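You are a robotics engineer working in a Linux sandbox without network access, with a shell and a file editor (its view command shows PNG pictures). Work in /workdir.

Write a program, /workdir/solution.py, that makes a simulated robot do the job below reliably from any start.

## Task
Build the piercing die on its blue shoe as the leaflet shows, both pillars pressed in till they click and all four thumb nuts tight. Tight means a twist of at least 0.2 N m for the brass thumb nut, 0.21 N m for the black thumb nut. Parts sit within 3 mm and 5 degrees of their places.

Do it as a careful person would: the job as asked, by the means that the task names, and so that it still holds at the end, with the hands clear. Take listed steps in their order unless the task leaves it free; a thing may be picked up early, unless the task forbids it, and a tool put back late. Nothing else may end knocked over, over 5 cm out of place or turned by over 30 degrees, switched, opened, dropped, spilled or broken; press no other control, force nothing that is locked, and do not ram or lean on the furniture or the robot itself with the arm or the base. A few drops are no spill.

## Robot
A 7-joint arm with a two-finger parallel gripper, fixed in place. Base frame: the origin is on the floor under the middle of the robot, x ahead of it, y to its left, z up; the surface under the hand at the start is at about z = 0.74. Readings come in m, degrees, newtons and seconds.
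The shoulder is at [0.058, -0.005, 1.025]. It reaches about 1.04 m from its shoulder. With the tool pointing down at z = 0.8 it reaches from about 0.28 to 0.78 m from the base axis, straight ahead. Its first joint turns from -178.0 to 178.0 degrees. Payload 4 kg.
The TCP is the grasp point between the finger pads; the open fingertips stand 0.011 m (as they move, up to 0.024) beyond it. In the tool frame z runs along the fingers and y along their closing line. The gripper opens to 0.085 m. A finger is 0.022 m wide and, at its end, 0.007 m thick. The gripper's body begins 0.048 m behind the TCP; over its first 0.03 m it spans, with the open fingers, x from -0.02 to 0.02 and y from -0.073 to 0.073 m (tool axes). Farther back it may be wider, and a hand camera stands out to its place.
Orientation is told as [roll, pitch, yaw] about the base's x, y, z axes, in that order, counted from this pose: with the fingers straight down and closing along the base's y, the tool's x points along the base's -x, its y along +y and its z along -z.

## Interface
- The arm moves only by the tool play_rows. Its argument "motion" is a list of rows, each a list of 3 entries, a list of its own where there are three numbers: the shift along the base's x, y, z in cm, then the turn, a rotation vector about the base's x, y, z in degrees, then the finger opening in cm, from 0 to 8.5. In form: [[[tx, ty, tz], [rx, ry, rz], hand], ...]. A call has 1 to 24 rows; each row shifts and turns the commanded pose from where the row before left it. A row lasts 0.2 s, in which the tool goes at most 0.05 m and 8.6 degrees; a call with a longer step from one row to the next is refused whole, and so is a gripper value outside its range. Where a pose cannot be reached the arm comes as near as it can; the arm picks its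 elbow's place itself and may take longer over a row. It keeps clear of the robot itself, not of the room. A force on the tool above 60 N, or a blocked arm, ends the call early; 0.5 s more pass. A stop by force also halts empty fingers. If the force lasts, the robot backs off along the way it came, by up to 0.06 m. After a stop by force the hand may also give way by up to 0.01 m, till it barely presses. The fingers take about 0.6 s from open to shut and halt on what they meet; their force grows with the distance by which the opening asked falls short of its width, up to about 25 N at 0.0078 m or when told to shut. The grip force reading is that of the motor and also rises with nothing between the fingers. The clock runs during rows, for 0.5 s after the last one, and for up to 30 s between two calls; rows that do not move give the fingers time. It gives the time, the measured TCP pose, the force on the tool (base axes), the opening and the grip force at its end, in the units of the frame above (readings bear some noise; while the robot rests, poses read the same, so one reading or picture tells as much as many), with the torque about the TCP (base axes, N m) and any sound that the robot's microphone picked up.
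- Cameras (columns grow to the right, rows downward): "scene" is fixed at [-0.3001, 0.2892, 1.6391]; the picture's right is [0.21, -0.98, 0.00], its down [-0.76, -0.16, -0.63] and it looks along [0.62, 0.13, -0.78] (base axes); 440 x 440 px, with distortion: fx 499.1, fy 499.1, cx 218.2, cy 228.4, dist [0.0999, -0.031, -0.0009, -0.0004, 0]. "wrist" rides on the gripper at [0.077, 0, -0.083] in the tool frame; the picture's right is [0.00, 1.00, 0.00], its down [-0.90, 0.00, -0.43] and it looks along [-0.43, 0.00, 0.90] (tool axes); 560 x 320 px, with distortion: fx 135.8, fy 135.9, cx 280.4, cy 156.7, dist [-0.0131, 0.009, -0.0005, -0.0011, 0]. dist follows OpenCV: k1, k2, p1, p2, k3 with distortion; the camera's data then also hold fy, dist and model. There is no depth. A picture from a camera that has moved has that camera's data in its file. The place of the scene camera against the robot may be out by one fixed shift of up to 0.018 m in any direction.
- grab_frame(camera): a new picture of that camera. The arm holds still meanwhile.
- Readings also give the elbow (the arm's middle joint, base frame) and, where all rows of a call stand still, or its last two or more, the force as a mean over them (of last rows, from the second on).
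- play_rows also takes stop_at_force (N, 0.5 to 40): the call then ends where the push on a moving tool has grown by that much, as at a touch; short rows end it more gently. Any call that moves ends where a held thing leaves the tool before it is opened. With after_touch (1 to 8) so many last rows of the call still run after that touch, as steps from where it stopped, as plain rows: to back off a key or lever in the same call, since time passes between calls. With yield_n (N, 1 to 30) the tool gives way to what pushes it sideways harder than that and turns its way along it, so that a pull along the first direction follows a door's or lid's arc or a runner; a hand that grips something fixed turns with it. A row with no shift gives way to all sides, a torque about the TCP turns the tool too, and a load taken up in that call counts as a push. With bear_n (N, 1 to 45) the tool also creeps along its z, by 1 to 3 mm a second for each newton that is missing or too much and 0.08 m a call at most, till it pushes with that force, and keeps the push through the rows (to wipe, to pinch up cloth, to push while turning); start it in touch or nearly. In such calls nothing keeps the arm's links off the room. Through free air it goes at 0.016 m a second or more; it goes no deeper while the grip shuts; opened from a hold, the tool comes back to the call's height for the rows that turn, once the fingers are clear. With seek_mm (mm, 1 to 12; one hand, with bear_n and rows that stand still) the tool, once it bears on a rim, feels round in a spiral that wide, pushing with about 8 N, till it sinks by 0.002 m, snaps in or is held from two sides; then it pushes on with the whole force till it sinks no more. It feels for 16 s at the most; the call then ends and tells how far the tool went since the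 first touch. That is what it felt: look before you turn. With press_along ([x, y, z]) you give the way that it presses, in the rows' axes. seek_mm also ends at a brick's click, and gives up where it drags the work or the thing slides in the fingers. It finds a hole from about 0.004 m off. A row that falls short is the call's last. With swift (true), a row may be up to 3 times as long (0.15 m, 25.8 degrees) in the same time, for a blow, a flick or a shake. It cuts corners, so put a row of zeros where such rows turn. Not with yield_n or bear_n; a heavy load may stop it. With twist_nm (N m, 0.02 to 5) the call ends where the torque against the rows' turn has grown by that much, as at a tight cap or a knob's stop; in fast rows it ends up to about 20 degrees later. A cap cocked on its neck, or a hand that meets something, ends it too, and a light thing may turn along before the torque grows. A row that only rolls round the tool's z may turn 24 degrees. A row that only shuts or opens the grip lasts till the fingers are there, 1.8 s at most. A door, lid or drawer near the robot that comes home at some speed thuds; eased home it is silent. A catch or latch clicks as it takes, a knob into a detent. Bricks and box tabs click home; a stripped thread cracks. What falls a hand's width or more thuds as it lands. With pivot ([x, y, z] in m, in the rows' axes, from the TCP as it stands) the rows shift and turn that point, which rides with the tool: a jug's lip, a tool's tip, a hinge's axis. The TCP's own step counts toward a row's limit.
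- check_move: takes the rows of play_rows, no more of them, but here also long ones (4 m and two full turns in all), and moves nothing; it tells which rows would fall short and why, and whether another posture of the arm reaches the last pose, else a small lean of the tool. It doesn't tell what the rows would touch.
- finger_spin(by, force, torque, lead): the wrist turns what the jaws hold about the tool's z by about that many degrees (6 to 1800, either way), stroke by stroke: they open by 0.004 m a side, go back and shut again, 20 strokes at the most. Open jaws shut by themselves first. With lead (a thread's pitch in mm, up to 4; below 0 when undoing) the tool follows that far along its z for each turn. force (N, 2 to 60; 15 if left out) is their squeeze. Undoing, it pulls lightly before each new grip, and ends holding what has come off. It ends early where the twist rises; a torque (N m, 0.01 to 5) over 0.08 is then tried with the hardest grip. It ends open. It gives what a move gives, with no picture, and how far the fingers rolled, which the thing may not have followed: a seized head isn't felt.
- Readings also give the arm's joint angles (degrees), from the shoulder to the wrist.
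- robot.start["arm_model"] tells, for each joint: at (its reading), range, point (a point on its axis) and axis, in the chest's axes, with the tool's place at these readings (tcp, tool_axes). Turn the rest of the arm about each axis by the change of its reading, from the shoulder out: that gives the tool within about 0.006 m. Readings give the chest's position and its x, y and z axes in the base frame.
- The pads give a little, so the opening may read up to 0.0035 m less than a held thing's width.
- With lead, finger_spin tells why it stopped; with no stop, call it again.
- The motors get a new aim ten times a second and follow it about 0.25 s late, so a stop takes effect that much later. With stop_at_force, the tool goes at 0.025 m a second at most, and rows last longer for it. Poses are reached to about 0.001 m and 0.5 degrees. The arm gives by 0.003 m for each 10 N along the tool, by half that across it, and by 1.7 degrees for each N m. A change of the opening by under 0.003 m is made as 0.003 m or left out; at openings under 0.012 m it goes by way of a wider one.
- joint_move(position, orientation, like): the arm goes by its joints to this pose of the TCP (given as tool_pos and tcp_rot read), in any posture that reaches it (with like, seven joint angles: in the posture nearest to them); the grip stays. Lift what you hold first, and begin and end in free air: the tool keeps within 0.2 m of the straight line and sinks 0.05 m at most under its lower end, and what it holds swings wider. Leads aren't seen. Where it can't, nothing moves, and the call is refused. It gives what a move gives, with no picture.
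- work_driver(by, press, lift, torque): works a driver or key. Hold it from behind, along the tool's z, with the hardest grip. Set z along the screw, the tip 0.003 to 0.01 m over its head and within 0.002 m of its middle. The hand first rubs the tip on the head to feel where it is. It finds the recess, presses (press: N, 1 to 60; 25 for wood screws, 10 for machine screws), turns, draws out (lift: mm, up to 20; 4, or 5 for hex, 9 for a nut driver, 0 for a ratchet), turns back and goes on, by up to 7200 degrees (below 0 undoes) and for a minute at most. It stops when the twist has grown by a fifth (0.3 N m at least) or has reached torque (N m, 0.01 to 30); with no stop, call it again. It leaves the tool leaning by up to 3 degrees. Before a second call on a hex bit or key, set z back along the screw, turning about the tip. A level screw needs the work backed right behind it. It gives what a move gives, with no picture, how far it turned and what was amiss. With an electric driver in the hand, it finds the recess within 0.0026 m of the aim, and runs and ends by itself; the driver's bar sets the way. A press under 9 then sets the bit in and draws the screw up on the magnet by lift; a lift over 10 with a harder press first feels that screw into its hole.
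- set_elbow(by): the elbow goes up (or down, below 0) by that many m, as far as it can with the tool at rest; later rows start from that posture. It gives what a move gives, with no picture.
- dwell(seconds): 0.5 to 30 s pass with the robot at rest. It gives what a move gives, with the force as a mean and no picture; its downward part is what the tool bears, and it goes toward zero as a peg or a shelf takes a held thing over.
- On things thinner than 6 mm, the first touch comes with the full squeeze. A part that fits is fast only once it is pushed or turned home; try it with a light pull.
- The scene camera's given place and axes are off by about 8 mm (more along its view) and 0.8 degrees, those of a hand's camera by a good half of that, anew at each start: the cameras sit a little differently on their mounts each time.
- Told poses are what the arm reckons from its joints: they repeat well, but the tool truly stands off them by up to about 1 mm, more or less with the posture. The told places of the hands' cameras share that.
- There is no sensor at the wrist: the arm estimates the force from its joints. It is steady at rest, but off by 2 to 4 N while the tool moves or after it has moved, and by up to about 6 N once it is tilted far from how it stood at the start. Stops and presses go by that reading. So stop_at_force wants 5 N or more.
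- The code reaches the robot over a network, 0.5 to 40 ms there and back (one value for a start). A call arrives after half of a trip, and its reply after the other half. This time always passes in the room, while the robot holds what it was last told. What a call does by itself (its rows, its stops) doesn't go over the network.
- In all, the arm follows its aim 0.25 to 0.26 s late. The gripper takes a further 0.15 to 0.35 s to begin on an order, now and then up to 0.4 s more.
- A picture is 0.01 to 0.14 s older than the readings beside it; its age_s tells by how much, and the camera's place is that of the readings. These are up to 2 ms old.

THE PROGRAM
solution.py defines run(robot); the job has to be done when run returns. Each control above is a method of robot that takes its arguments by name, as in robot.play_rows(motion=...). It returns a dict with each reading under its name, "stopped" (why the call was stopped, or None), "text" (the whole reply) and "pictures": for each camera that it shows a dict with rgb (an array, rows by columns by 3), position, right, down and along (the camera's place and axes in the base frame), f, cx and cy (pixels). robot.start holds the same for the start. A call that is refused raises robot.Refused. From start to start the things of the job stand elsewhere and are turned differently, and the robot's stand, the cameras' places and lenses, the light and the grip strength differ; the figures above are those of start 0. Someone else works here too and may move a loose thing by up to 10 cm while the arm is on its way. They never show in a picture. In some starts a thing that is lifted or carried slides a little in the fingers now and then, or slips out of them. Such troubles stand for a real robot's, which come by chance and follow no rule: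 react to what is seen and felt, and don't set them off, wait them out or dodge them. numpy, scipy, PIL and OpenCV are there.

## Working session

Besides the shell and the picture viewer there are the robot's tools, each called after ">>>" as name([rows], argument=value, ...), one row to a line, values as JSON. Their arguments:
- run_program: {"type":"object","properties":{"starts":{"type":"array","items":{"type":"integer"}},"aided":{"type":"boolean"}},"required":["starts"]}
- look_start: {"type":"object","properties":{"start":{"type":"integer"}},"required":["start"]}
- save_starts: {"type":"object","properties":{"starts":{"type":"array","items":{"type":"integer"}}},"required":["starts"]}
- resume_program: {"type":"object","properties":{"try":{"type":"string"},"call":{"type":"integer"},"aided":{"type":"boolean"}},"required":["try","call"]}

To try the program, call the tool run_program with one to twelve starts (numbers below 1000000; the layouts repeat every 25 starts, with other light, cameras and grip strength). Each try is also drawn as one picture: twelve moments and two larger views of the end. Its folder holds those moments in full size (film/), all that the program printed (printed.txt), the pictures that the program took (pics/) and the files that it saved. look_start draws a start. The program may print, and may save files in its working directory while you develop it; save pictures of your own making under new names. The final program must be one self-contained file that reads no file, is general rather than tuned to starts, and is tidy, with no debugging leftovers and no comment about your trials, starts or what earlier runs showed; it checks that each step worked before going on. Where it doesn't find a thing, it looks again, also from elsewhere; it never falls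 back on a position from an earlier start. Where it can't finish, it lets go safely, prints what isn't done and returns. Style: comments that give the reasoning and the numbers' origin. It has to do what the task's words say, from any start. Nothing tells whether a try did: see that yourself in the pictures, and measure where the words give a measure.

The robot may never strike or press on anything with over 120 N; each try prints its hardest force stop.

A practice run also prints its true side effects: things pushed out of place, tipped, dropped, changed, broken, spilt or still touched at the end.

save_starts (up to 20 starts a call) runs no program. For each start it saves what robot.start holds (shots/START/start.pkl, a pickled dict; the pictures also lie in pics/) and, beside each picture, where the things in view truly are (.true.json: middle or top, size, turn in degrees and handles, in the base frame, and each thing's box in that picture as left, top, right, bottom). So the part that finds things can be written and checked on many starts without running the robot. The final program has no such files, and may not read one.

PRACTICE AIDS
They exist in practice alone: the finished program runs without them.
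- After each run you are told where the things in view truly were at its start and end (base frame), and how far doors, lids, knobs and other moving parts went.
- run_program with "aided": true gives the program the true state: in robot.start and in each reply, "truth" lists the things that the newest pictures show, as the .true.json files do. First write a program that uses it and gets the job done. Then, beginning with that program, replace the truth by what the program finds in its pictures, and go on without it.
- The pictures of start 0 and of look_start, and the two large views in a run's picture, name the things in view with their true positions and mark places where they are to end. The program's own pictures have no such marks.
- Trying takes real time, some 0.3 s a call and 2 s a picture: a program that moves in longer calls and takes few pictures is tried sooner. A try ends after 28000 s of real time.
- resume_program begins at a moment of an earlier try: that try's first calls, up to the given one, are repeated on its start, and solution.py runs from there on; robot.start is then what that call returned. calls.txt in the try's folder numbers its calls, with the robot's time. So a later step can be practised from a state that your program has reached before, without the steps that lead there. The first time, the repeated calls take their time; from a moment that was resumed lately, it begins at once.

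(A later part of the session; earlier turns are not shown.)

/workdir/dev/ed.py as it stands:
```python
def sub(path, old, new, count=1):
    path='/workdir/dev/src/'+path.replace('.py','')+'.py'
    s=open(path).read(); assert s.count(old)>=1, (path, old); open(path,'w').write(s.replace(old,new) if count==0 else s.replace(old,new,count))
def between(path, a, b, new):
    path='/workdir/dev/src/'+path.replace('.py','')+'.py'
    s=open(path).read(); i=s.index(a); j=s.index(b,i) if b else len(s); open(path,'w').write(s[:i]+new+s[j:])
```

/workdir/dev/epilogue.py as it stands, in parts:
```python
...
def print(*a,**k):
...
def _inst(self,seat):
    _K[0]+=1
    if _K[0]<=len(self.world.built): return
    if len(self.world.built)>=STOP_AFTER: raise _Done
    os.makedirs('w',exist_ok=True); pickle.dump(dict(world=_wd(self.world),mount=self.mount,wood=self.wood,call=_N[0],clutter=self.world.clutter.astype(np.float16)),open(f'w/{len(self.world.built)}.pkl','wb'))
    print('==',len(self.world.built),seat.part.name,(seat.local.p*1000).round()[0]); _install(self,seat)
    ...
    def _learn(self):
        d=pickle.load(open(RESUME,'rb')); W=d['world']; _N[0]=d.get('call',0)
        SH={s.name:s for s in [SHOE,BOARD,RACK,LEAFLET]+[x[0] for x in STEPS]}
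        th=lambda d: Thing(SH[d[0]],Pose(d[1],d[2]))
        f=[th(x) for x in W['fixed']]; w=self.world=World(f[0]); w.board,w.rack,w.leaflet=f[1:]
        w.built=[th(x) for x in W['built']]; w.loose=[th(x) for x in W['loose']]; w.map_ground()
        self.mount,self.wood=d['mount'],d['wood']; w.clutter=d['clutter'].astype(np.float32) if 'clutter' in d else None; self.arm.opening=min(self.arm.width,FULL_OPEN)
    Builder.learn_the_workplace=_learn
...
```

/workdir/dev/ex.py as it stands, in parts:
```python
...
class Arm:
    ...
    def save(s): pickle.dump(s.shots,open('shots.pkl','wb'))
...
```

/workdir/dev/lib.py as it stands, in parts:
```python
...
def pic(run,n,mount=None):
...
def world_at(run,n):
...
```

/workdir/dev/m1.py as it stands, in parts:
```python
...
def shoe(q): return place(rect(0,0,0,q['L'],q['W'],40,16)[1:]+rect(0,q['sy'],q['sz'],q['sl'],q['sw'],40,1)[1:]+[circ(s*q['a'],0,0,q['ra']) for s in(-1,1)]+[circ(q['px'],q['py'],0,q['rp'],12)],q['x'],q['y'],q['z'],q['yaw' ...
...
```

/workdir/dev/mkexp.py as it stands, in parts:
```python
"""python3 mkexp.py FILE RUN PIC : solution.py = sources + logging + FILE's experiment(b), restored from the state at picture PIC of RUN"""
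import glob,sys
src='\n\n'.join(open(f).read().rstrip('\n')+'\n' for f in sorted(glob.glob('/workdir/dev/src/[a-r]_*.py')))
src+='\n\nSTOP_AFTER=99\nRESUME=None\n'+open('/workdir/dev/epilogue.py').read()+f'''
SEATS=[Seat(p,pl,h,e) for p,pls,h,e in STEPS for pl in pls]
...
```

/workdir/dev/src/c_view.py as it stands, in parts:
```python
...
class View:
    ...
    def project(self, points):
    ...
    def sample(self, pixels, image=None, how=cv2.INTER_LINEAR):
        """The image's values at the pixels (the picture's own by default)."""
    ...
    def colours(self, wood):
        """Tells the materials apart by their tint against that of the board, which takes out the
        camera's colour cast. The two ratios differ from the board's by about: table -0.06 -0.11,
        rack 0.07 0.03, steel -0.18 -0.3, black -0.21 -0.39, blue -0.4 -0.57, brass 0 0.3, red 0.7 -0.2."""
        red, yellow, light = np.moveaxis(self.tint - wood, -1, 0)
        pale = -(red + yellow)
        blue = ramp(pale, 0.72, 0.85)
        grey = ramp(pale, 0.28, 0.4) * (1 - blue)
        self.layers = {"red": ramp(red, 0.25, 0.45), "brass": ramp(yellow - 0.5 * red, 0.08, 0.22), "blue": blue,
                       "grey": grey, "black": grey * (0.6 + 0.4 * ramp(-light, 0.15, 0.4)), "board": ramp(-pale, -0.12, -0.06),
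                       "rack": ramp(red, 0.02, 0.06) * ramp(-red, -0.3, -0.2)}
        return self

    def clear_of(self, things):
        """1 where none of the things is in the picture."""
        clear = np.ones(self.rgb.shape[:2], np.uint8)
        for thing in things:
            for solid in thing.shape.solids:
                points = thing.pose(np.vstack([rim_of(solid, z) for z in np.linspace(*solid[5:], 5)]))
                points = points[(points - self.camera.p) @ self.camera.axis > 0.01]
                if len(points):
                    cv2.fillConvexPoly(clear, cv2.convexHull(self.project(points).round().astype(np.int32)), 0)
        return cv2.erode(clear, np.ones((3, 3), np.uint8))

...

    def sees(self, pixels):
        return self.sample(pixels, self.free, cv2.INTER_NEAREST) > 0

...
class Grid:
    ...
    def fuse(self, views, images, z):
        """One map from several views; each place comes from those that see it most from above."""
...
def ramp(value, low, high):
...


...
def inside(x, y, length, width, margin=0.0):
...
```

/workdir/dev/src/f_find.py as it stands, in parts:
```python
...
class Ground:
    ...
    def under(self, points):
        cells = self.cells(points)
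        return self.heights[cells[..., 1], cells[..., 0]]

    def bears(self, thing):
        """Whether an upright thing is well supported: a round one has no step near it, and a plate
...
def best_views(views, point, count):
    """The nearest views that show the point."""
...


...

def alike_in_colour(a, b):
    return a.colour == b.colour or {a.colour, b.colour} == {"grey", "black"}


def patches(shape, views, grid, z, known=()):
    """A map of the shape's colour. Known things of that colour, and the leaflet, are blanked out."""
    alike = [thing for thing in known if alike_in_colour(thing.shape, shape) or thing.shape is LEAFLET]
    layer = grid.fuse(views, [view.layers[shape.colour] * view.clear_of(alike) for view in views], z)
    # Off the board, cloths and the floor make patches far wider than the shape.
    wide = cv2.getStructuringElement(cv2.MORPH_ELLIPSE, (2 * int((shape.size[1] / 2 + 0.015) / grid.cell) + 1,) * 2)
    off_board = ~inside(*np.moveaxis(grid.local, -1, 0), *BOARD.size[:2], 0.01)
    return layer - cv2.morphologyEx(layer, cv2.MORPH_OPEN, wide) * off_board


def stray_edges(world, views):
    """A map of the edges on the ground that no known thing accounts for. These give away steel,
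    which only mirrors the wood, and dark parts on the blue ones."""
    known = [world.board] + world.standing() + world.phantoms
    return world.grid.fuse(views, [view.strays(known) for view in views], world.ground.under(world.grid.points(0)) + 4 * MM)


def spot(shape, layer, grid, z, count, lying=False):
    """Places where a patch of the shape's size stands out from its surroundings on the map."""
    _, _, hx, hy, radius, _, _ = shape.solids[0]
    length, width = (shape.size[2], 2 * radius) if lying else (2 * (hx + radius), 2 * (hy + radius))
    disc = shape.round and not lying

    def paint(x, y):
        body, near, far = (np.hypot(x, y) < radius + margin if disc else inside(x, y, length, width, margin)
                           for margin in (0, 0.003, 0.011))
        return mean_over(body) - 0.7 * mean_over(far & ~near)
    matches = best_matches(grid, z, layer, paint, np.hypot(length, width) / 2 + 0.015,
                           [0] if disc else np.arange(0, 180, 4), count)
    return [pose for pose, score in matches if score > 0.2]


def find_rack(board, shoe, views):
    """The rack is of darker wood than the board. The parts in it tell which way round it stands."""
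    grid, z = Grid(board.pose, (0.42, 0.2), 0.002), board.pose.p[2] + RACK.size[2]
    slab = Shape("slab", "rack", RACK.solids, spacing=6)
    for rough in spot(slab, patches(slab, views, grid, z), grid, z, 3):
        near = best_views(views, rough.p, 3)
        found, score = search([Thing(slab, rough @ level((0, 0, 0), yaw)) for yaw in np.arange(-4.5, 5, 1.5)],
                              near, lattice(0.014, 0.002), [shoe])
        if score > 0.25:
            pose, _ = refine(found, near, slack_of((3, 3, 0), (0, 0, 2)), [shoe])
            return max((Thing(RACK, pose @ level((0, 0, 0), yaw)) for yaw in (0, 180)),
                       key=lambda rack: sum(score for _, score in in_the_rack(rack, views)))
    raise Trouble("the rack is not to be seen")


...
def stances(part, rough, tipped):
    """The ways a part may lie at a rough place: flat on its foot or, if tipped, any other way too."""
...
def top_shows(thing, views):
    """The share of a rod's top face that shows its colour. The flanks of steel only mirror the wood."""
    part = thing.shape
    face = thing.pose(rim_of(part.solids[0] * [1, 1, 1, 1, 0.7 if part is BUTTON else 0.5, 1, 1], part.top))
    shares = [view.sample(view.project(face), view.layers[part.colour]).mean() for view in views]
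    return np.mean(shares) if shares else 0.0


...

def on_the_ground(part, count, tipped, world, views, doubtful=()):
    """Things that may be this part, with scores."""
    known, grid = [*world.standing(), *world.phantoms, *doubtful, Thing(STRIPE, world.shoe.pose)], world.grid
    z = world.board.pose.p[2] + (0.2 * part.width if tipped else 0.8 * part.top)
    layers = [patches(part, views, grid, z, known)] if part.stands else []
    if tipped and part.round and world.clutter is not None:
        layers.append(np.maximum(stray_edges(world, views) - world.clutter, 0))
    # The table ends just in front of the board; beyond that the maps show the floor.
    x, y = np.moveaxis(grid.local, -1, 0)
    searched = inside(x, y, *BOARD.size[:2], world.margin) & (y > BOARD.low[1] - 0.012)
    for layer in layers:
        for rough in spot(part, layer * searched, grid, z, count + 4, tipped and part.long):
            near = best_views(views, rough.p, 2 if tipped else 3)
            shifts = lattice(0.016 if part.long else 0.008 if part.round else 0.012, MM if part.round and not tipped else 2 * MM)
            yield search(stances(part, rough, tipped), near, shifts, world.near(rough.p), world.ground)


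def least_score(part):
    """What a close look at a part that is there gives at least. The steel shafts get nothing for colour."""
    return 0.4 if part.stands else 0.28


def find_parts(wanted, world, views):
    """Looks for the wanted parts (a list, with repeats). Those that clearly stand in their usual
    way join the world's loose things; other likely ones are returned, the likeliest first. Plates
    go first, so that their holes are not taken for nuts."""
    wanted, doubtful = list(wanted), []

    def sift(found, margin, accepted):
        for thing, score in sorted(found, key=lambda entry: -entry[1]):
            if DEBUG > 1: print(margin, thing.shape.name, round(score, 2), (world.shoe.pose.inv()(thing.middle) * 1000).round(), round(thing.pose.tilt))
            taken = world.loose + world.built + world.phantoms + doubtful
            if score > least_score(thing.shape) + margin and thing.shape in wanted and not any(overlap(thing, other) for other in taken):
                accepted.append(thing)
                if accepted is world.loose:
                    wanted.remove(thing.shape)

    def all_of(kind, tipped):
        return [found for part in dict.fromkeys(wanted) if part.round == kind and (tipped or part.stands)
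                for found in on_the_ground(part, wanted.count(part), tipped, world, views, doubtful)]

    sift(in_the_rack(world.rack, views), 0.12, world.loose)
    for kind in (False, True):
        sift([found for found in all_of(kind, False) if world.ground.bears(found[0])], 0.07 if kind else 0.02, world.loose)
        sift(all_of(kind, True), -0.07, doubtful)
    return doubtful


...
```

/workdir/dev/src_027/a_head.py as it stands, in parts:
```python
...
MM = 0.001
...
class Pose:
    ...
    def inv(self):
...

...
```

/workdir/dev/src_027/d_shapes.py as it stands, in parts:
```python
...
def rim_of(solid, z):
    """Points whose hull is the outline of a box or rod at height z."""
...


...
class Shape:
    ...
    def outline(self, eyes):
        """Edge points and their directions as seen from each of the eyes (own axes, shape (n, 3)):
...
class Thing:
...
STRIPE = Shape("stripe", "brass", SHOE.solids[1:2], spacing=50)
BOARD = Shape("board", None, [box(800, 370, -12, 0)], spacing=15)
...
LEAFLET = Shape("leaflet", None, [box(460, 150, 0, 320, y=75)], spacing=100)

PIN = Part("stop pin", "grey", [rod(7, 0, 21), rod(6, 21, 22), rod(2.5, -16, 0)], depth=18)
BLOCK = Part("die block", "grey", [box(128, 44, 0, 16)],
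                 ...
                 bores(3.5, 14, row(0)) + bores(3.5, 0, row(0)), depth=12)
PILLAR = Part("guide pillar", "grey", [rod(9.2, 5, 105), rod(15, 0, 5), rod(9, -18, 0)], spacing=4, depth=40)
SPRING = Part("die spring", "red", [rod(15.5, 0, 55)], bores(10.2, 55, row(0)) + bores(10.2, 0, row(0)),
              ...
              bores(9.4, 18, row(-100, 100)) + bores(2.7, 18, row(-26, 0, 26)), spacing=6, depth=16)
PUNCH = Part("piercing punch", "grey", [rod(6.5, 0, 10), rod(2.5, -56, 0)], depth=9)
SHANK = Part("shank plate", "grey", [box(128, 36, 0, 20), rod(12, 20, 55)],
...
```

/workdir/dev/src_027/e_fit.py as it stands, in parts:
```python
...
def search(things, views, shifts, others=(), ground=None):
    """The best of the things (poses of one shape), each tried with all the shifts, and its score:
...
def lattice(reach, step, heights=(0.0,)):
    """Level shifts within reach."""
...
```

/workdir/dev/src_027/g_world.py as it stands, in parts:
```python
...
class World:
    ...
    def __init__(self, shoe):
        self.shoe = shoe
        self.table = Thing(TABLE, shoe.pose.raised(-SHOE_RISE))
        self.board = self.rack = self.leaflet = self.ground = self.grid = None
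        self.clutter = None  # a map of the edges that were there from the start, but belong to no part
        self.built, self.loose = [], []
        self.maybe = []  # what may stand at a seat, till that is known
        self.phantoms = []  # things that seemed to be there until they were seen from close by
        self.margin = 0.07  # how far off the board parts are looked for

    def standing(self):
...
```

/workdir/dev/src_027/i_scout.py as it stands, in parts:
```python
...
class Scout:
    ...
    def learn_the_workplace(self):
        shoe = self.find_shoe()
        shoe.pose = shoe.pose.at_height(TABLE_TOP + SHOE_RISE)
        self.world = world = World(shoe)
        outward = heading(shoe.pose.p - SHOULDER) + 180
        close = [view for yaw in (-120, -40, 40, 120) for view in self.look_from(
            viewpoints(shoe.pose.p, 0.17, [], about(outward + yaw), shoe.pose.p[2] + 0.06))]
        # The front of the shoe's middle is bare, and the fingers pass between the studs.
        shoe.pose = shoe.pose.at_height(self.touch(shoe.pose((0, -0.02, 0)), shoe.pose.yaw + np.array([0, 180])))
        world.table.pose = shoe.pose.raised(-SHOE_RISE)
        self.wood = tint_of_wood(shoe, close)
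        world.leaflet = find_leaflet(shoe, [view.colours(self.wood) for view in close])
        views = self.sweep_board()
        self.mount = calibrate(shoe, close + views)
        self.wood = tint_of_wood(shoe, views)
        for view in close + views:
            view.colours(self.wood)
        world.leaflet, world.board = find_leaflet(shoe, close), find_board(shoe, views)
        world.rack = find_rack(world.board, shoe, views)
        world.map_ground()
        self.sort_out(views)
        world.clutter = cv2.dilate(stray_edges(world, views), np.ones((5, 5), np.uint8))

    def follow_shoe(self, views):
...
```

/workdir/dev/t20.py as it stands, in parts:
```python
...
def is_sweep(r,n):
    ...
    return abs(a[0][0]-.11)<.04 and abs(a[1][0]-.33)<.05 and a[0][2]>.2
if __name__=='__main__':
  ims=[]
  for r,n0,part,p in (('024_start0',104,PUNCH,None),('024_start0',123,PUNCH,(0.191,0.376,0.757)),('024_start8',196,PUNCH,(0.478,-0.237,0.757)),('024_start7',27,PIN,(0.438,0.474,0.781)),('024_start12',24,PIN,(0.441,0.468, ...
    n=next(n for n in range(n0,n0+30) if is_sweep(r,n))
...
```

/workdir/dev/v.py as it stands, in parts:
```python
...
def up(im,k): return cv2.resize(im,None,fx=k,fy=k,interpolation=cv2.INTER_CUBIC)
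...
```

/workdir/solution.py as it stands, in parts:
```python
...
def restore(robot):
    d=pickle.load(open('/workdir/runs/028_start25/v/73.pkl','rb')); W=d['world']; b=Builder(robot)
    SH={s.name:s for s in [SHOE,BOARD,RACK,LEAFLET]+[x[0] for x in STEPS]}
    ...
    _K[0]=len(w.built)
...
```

View /workdir/tmp/m.png

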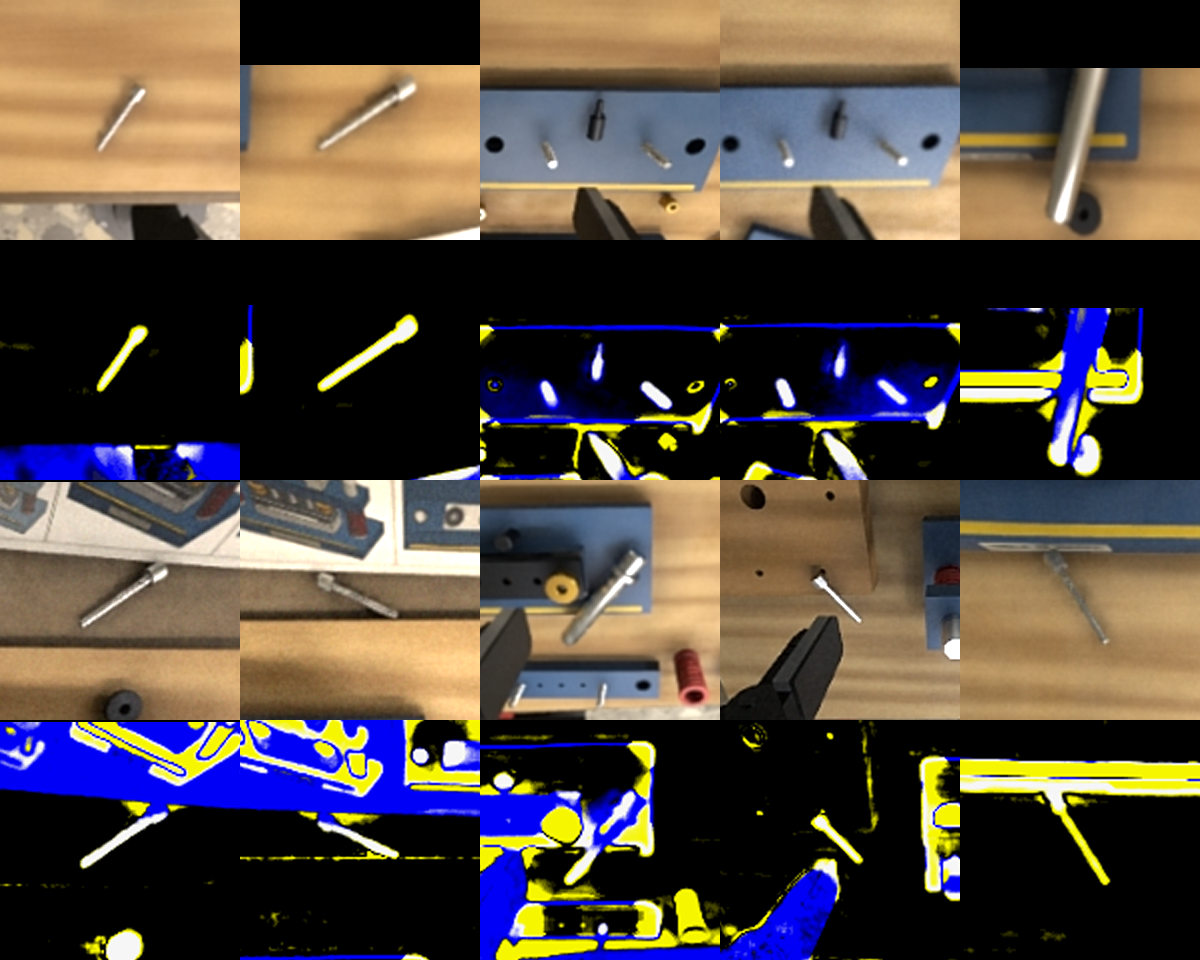

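```bash
cd /workdir/dev; python3 - <<'E'
from ed import *
between('c_view','        self.layers = {"red"','        return self\n\n    def clear_of','''        # Round steel mostly mirrors the wood, and is only a little paler than the wood round it.
        around = cv2.medianBlur(np.clip(100 * (pale + 1), 0, 255).astype(np.uint8), 25) / 100 - 1
        self.layers = {"red": ramp(red, 0.25, 0.45), "brass": ramp(yellow - 0.5 * red, 0.08, 0.22), "blue": blue,
                       "grey": grey, "black": grey * (0.6 + 0.4 * ramp(-light, 0.15, 0.4)),
                       "steel": np.maximum(grey, ramp(pale - around, 0.07, 0.18) * (around < 0.25) * (1 - blue)),
                       "board": ramp(-pale, -0.12, -0.06), "rack": ramp(red, 0.02, 0.06) * ramp(-red, -0.3, -0.2)}
''')
between('c_view','    def clear_of','    def sees','''    def clear_of(self, things, outlined=()):
        """1 where none of the things is in the picture, nor an edge of the outlined ones."""
        clear = np.ones(self.rgb.shape[:2], np.uint8)
        for thing in things:
            for solid in thing.shape.solids:
                points = thing.pose(np.vstack([rim_of(solid, z) for z in np.linspace(*solid[5:], 5)]))
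                points = points[(points - self.camera.p) @ self.camera.axis > 0.01]
                if len(points):
                    cv2.fillConvexPoly(clear, cv2.convexHull(self.project(points).round().astype(np.int32)), 0)
        for thing in outlined:
            points, tangents, visible = thing.shape.outline(thing.pose.inv()(self.camera.p)[None])
            dashes = thing.pose(points[0, :, None] + tangents[:, None] * [[-0.5], [0.5]] * thing.shape.spacing)
            dashes = dashes[visible[0] & np.all((dashes - self.camera.p) @ self.camera.axis > 0.02, 1)]
            cv2.polylines(clear, self.project(dashes).round().astype(np.int32), False, 0, 2)
        return cv2.erode(clear, np.ones((3, 3), np.uint8))

''')
sub('d_shapes','"stop pin", "grey"','"stop pin", "steel"'); sub('d_shapes','"guide pillar", "grey"','"guide pillar", "steel"'); sub('d_shapes','"piercing punch", "grey"','"piercing punch", "steel"')
between('f_find','def alike_in_colour','def spot(','''def alike_in_colour(a, b):
    return a.colour == b.colour or {a.colour, b.colour} <= {"grey", "black", "steel"}


def disc(radius, grid):
    return cv2.getStructuringElement(cv2.MORPH_ELLIPSE, (2 * int(radius / grid.cell) + 1,) * 2)


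def searched(world, views):
    """A map of where parts are looked for: on the board, and round it as far as the table is bare.
    Cloths make patches wider than any part, and the table ends just in front of the board."""
    grid, (x, y) = world.grid, np.moveaxis(world.grid.local, -1, 0)
    foreign = [sum(view.layers[colour] for colour in ("grey", "blue", "red", "brass")) * view.clear_of([world.leaflet])
               for view in views]
    foreign = np.uint8(grid.fuse(views, foreign, world.board.pose.p[2]) > 0.4) * (y > BOARD.low[1])
    cloths = cv2.dilate(cv2.morphologyEx(foreign, cv2.MORPH_OPEN, disc(0.035, grid)), disc(0.02, grid))
    return (inside(x, y, *BOARD.size[:2], 0.01) |
            inside(x, y, *BOARD.size[:2], world.margin) & (cloths == 0) & (y > BOARD.low[1] - 0.012))


def patches(shape, views, known=()):
    """The shape's colour in each view. Known things of that colour and the leaflet are blanked
    out, and so are the others' edges, where blue and wood blur into grey."""
    alike = [thing for thing in known if alike_in_colour(thing.shape, shape) or thing.shape is LEAFLET]
    return [view.layers[shape.colour] * view.clear_of(alike, known if alike_in_colour(shape, PIN) else ()) for view in views]


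''')
sub('f_find','    disc = shape.round and not lying','    circular = shape.round and not lying')
sub('f_find','radius + margin if disc else','radius + margin if circular else'); sub('f_find','[0] if disc else','[0] if circular else')
sub('f_find','spot(slab, patches(slab, views, grid, z), grid, z, 3)','spot(slab, grid.fuse(views, patches(slab, views), z), grid, z, 3)')
sub('f_find','''    shares = [view.sample(view.project(face), view.layers[part.colour]).mean() for view in views]''','''    shares = [view.sample(view.project(face), view.layers[part.colour if part.stands else "grey"]).mean() for view in views]''')
between('f_find','def on_the_ground','def least_score','''def on_the_ground(part, count, tipped, world, views, area, doubtful):
    """Things in the area that may be this part, with scores. A round one that has been dropped can
    also have come to lie on the rack or the shoe, about 28 mm up."""
    known, grid = [*world.standing(), *world.phantoms, *doubtful, Thing(STRIPE, world.shoe.pose)], world.grid
    images = patches(part, views, known)
    for rise in (0.2 * part.width + np.array([0, 0.028][:1 + part.round]) if tipped else [0.8 * part.top]):
        z = world.board.pose.p[2] + rise
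        for rough in spot(part, grid.fuse(views, images, z) * area, grid, z, count + 3, tipped and part.long):
            near = best_views(views, rough.p, 2 if tipped else 3)
            shifts = lattice(0.016 if part.long else 0.008 if part.round else 0.012, MM if part.round and not tipped else 2 * MM)
            yield search(stances(part, rough, tipped), near, shifts, world.near(rough.p), world.ground)


''')
sub('f_find','wanted, doubtful = list(wanted), []','wanted, doubtful, area = list(wanted), [], searched(world, views)')
sub('f_find','tipped, world, views, doubtful)]','tipped, world, views, area, doubtful)]')
sub('i_scout','''        world.clutter = cv2.dilate(stray_edges(world, views), np.ones((5, 5), np.uint8))
''','')
sub('g_world','''        self.clutter = None  # a map of the edges that were there from the start, but belong to no part
''','')
s=open('epilogue.py').read()
s=s.replace(",clutter=self.world.clutter.astype(np.float16)","").replace(" w.clutter=d['clutter'].astype(np.float32) if 'clutter' in d else None;","")
open('epilogue.py','w').write(s)
s=open('mkexp.py').read(); s=''.join(l for l in s.splitlines(True) if 'clutter' not in l); open('mkexp.py','w').write(s)
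E
cat > t30.py <<'E'
"""finder on lost parts"""
from lib import *
from t20 import is_sweep
CASES=(('024_start0',123,PUNCH,(0.191,0.376,0.757)),('024_start8',196,PUNCH,(0.478,-0.237,0.757)),('024_start7',27,PIN,(0.438,0.474,0.781)),('024_start12',24,PIN,(0.441,0.468,0.781)),('024_start9',68,PILLAR,(0.474,-0.215,0.784)),('024_start2',92,PUNCH,(0.605,0.505,0.745)),('024_start3',106,PUNCH,(0.665,-0.148,0.745)),('024_start5',122,PILLAR,(0.477,-0.203,0.784)),
 ('028_start25',99,PUNCH,(0.225,0.547,0.784)),('028_start17',173,PUNCH,(0.476,0.271,0.757)))
if __name__=='__main__':
  ims=[]
  for r,n0,part,p in CASES:
    n=next(n for n in range(n0,n0+30) if is_sweep(r,n)); w=world_at(r,n); vs=[pic(r,i) for i in range(n,n+8)]; w.margin=0.2
    w.loose=[t for t in w.loose if t.shape is not part or t.pose.tilt<1]; t0=time.time(); area=searched(w,vs)
    f=sorted(on_the_ground(part,1,True,w,vs,area,[]),key=lambda e:-e[1])
    print(r,n,part.name,round(time.time()-t0,1),[(round(float(s),2),round(t.pose.tilt),round(np.linalg.norm(t.middle-p)*1000)) for t,s in f],flush=True)
    I=patches(part,vs,w.standing()); m=[w.grid.fuse(vs,I,w.board.pose.p[2]+z) for z in(.003,.031)]
    ims.append((np.dstack([m[0],m[1],.4*~area])*255).astype('u1')[::-1][20:-80,:])
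  save(cv2.resize(grid(ims,2),None,fx=.8,fy=.8,interpolation=cv2.INTER_AREA))
E
python3 t30.py
```

```text
024_start0 125 piercing punch 8.2 [(0.53, 80, 3), (0.32, 70, 519), (0.27, 50, 431), (0.27, 50, 625), (0.27, 120, 588), (0.24, 90, 257), (0.24, 50, 108), (0.22, 0, 706)]
024_start8 210 piercing punch 7.2 [(0.37, 50, 385), (0.36, 60, 286), (0.32, 60, 261), (0.27, 100, 318), (0.26, 80, 285), (0.25, 90, 319), (0.23, 100, 232), (0.2, 130, 394)]
024_start7 29 stop pin 4.0 [(0.45, 105, 376), (0.38, 90, 388), (0.37, 30, 351), (0.34, 75, 540), (0.28, 135, 396), (0.27, 15, 296), (0.25, 15, 504), (0.23, 15, 310)]
024_start12 26 stop pin 4.1 [(0.38, 135, 348), (0.33, 75, 548), (0.32, 60, 468), (0.31, 15, 403), (0.26, 60, 394), (0.25, 30, 503), (0.24, 15, 422), (0.23, 30, 312)]
024_start9 70 guide pillar 10.9 [(0.37, 90, 5), (0.33, 50, 468), (0.27, 110, 347), (0.24, 80, 230), (0.24, 80, 487), (0.24, 80, 245), (0.21, 50, 463), (0.2, 0, 481)]
024_start2 92 piercing punch 7.0 [(0.56, 90, 1), (0.35, 50, 302), (0.35, 100, 439), (0.33, 50, 308), (0.32, 60, 588), (0.31, 60, 566), (0.29, 50, 550), (0.28, 80, 498)]
024_start3 106 piercing punch 6.3 [(0.38, 130, 418), (0.32, 60, 521), (0.31, 120, 505), (0.28, 80, 286), (0.27, 90, 309), (0.27, 50, 443), (0.27, 50, 565), (0.23, 120, 410)]
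024_start5 124 guide pillar 7.3 [(0.32, 110, 408), (0.31, 110, 408), (0.3, 0, 454), (0.3, 0, 454), (0.26, 80, 516), (0.25, 110, 399), (0.24, 110, 481), (0.23, 50, 380)]
028_start25 99 piercing punch 6.2 [(0.38, 130, 722), (0.33, 50, 654), (0.28, 80, 601), (0.27, 50, 243), (0.27, 50, 543), (0.27, 100, 625), (0.23, 120, 720), (0.22, 50, 399)]
028_start17 173 piercing punch 6.9 [(0.47, 90, 2), (0.35, 60, 443), (0.34, 110, 541), (0.33, 60, 419), (0.32, 60, 397), (0.31, 60, 496), (0.28, 50, 267), (0.27, 60, 394)]
```

View /workdir/tmp/m.png

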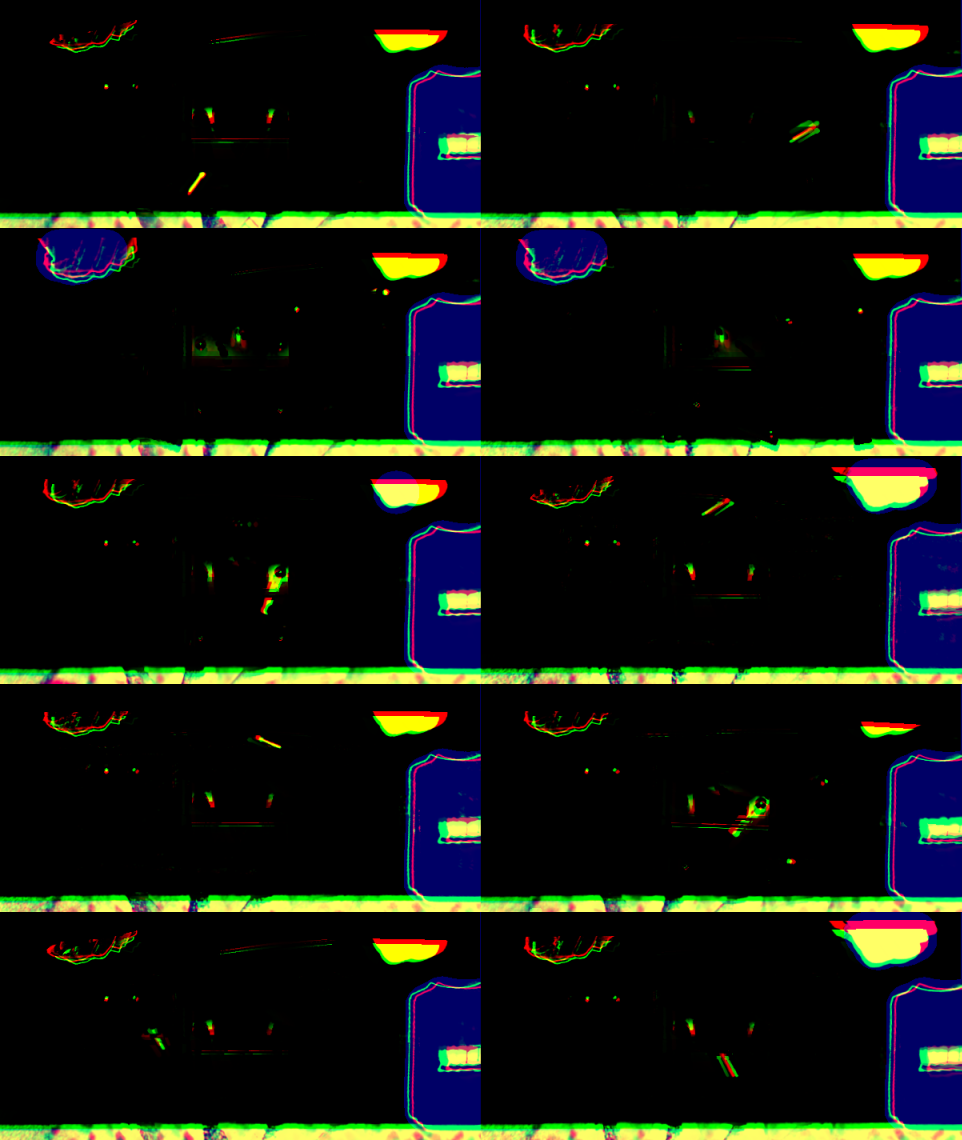

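```bash
cd /workdir; ls; ls dev dev/src; wc -l dev/src/*
```

```text
dev
pics
runs
shots
solution.py
start0
tmp
dev:
__pycache__
build.py
cal10.pkl
ed.py
epilogue.py
ex.py
ex2.py
ex3.py
geo.py
lib.py
m1.py
meas.py
mkexp.py
src
src_019
src_020
src_024
src_027
t1.py
t10.py
t11.py
t12.py
t13.py
t14.py
t15.py
t16.py
t17.py
t18.py
t19.py
t2.py
t20.py
t21.py
t22.py
t23.py
t24.py
t25.py
t26.py
t27.py
t28.py
t29.py
t3.py
t30.py
t4.py
t5.py
t6.py
t7.py
t8.py
t9.py
tri.sh
v.py
x

dev/src:
a_head.py
b_arm.py
c_view.py
d_shapes.py
e_fit.py
f_find.py
g_world.py
h_plan.py
i_scout.py
j_job.py
   104 dev/src/a_head.py
   194 dev/src/b_arm.py
   199 dev/src/c_view.py
   211 dev/src/d_shapes.py
   163 dev/src/e_fit.py
   291 dev/src/f_find.py
   117 dev/src/g_world.py
   225 dev/src/h_plan.py
   175 dev/src/i_scout.py
   393 dev/src/j_job.py
  2072 total
```

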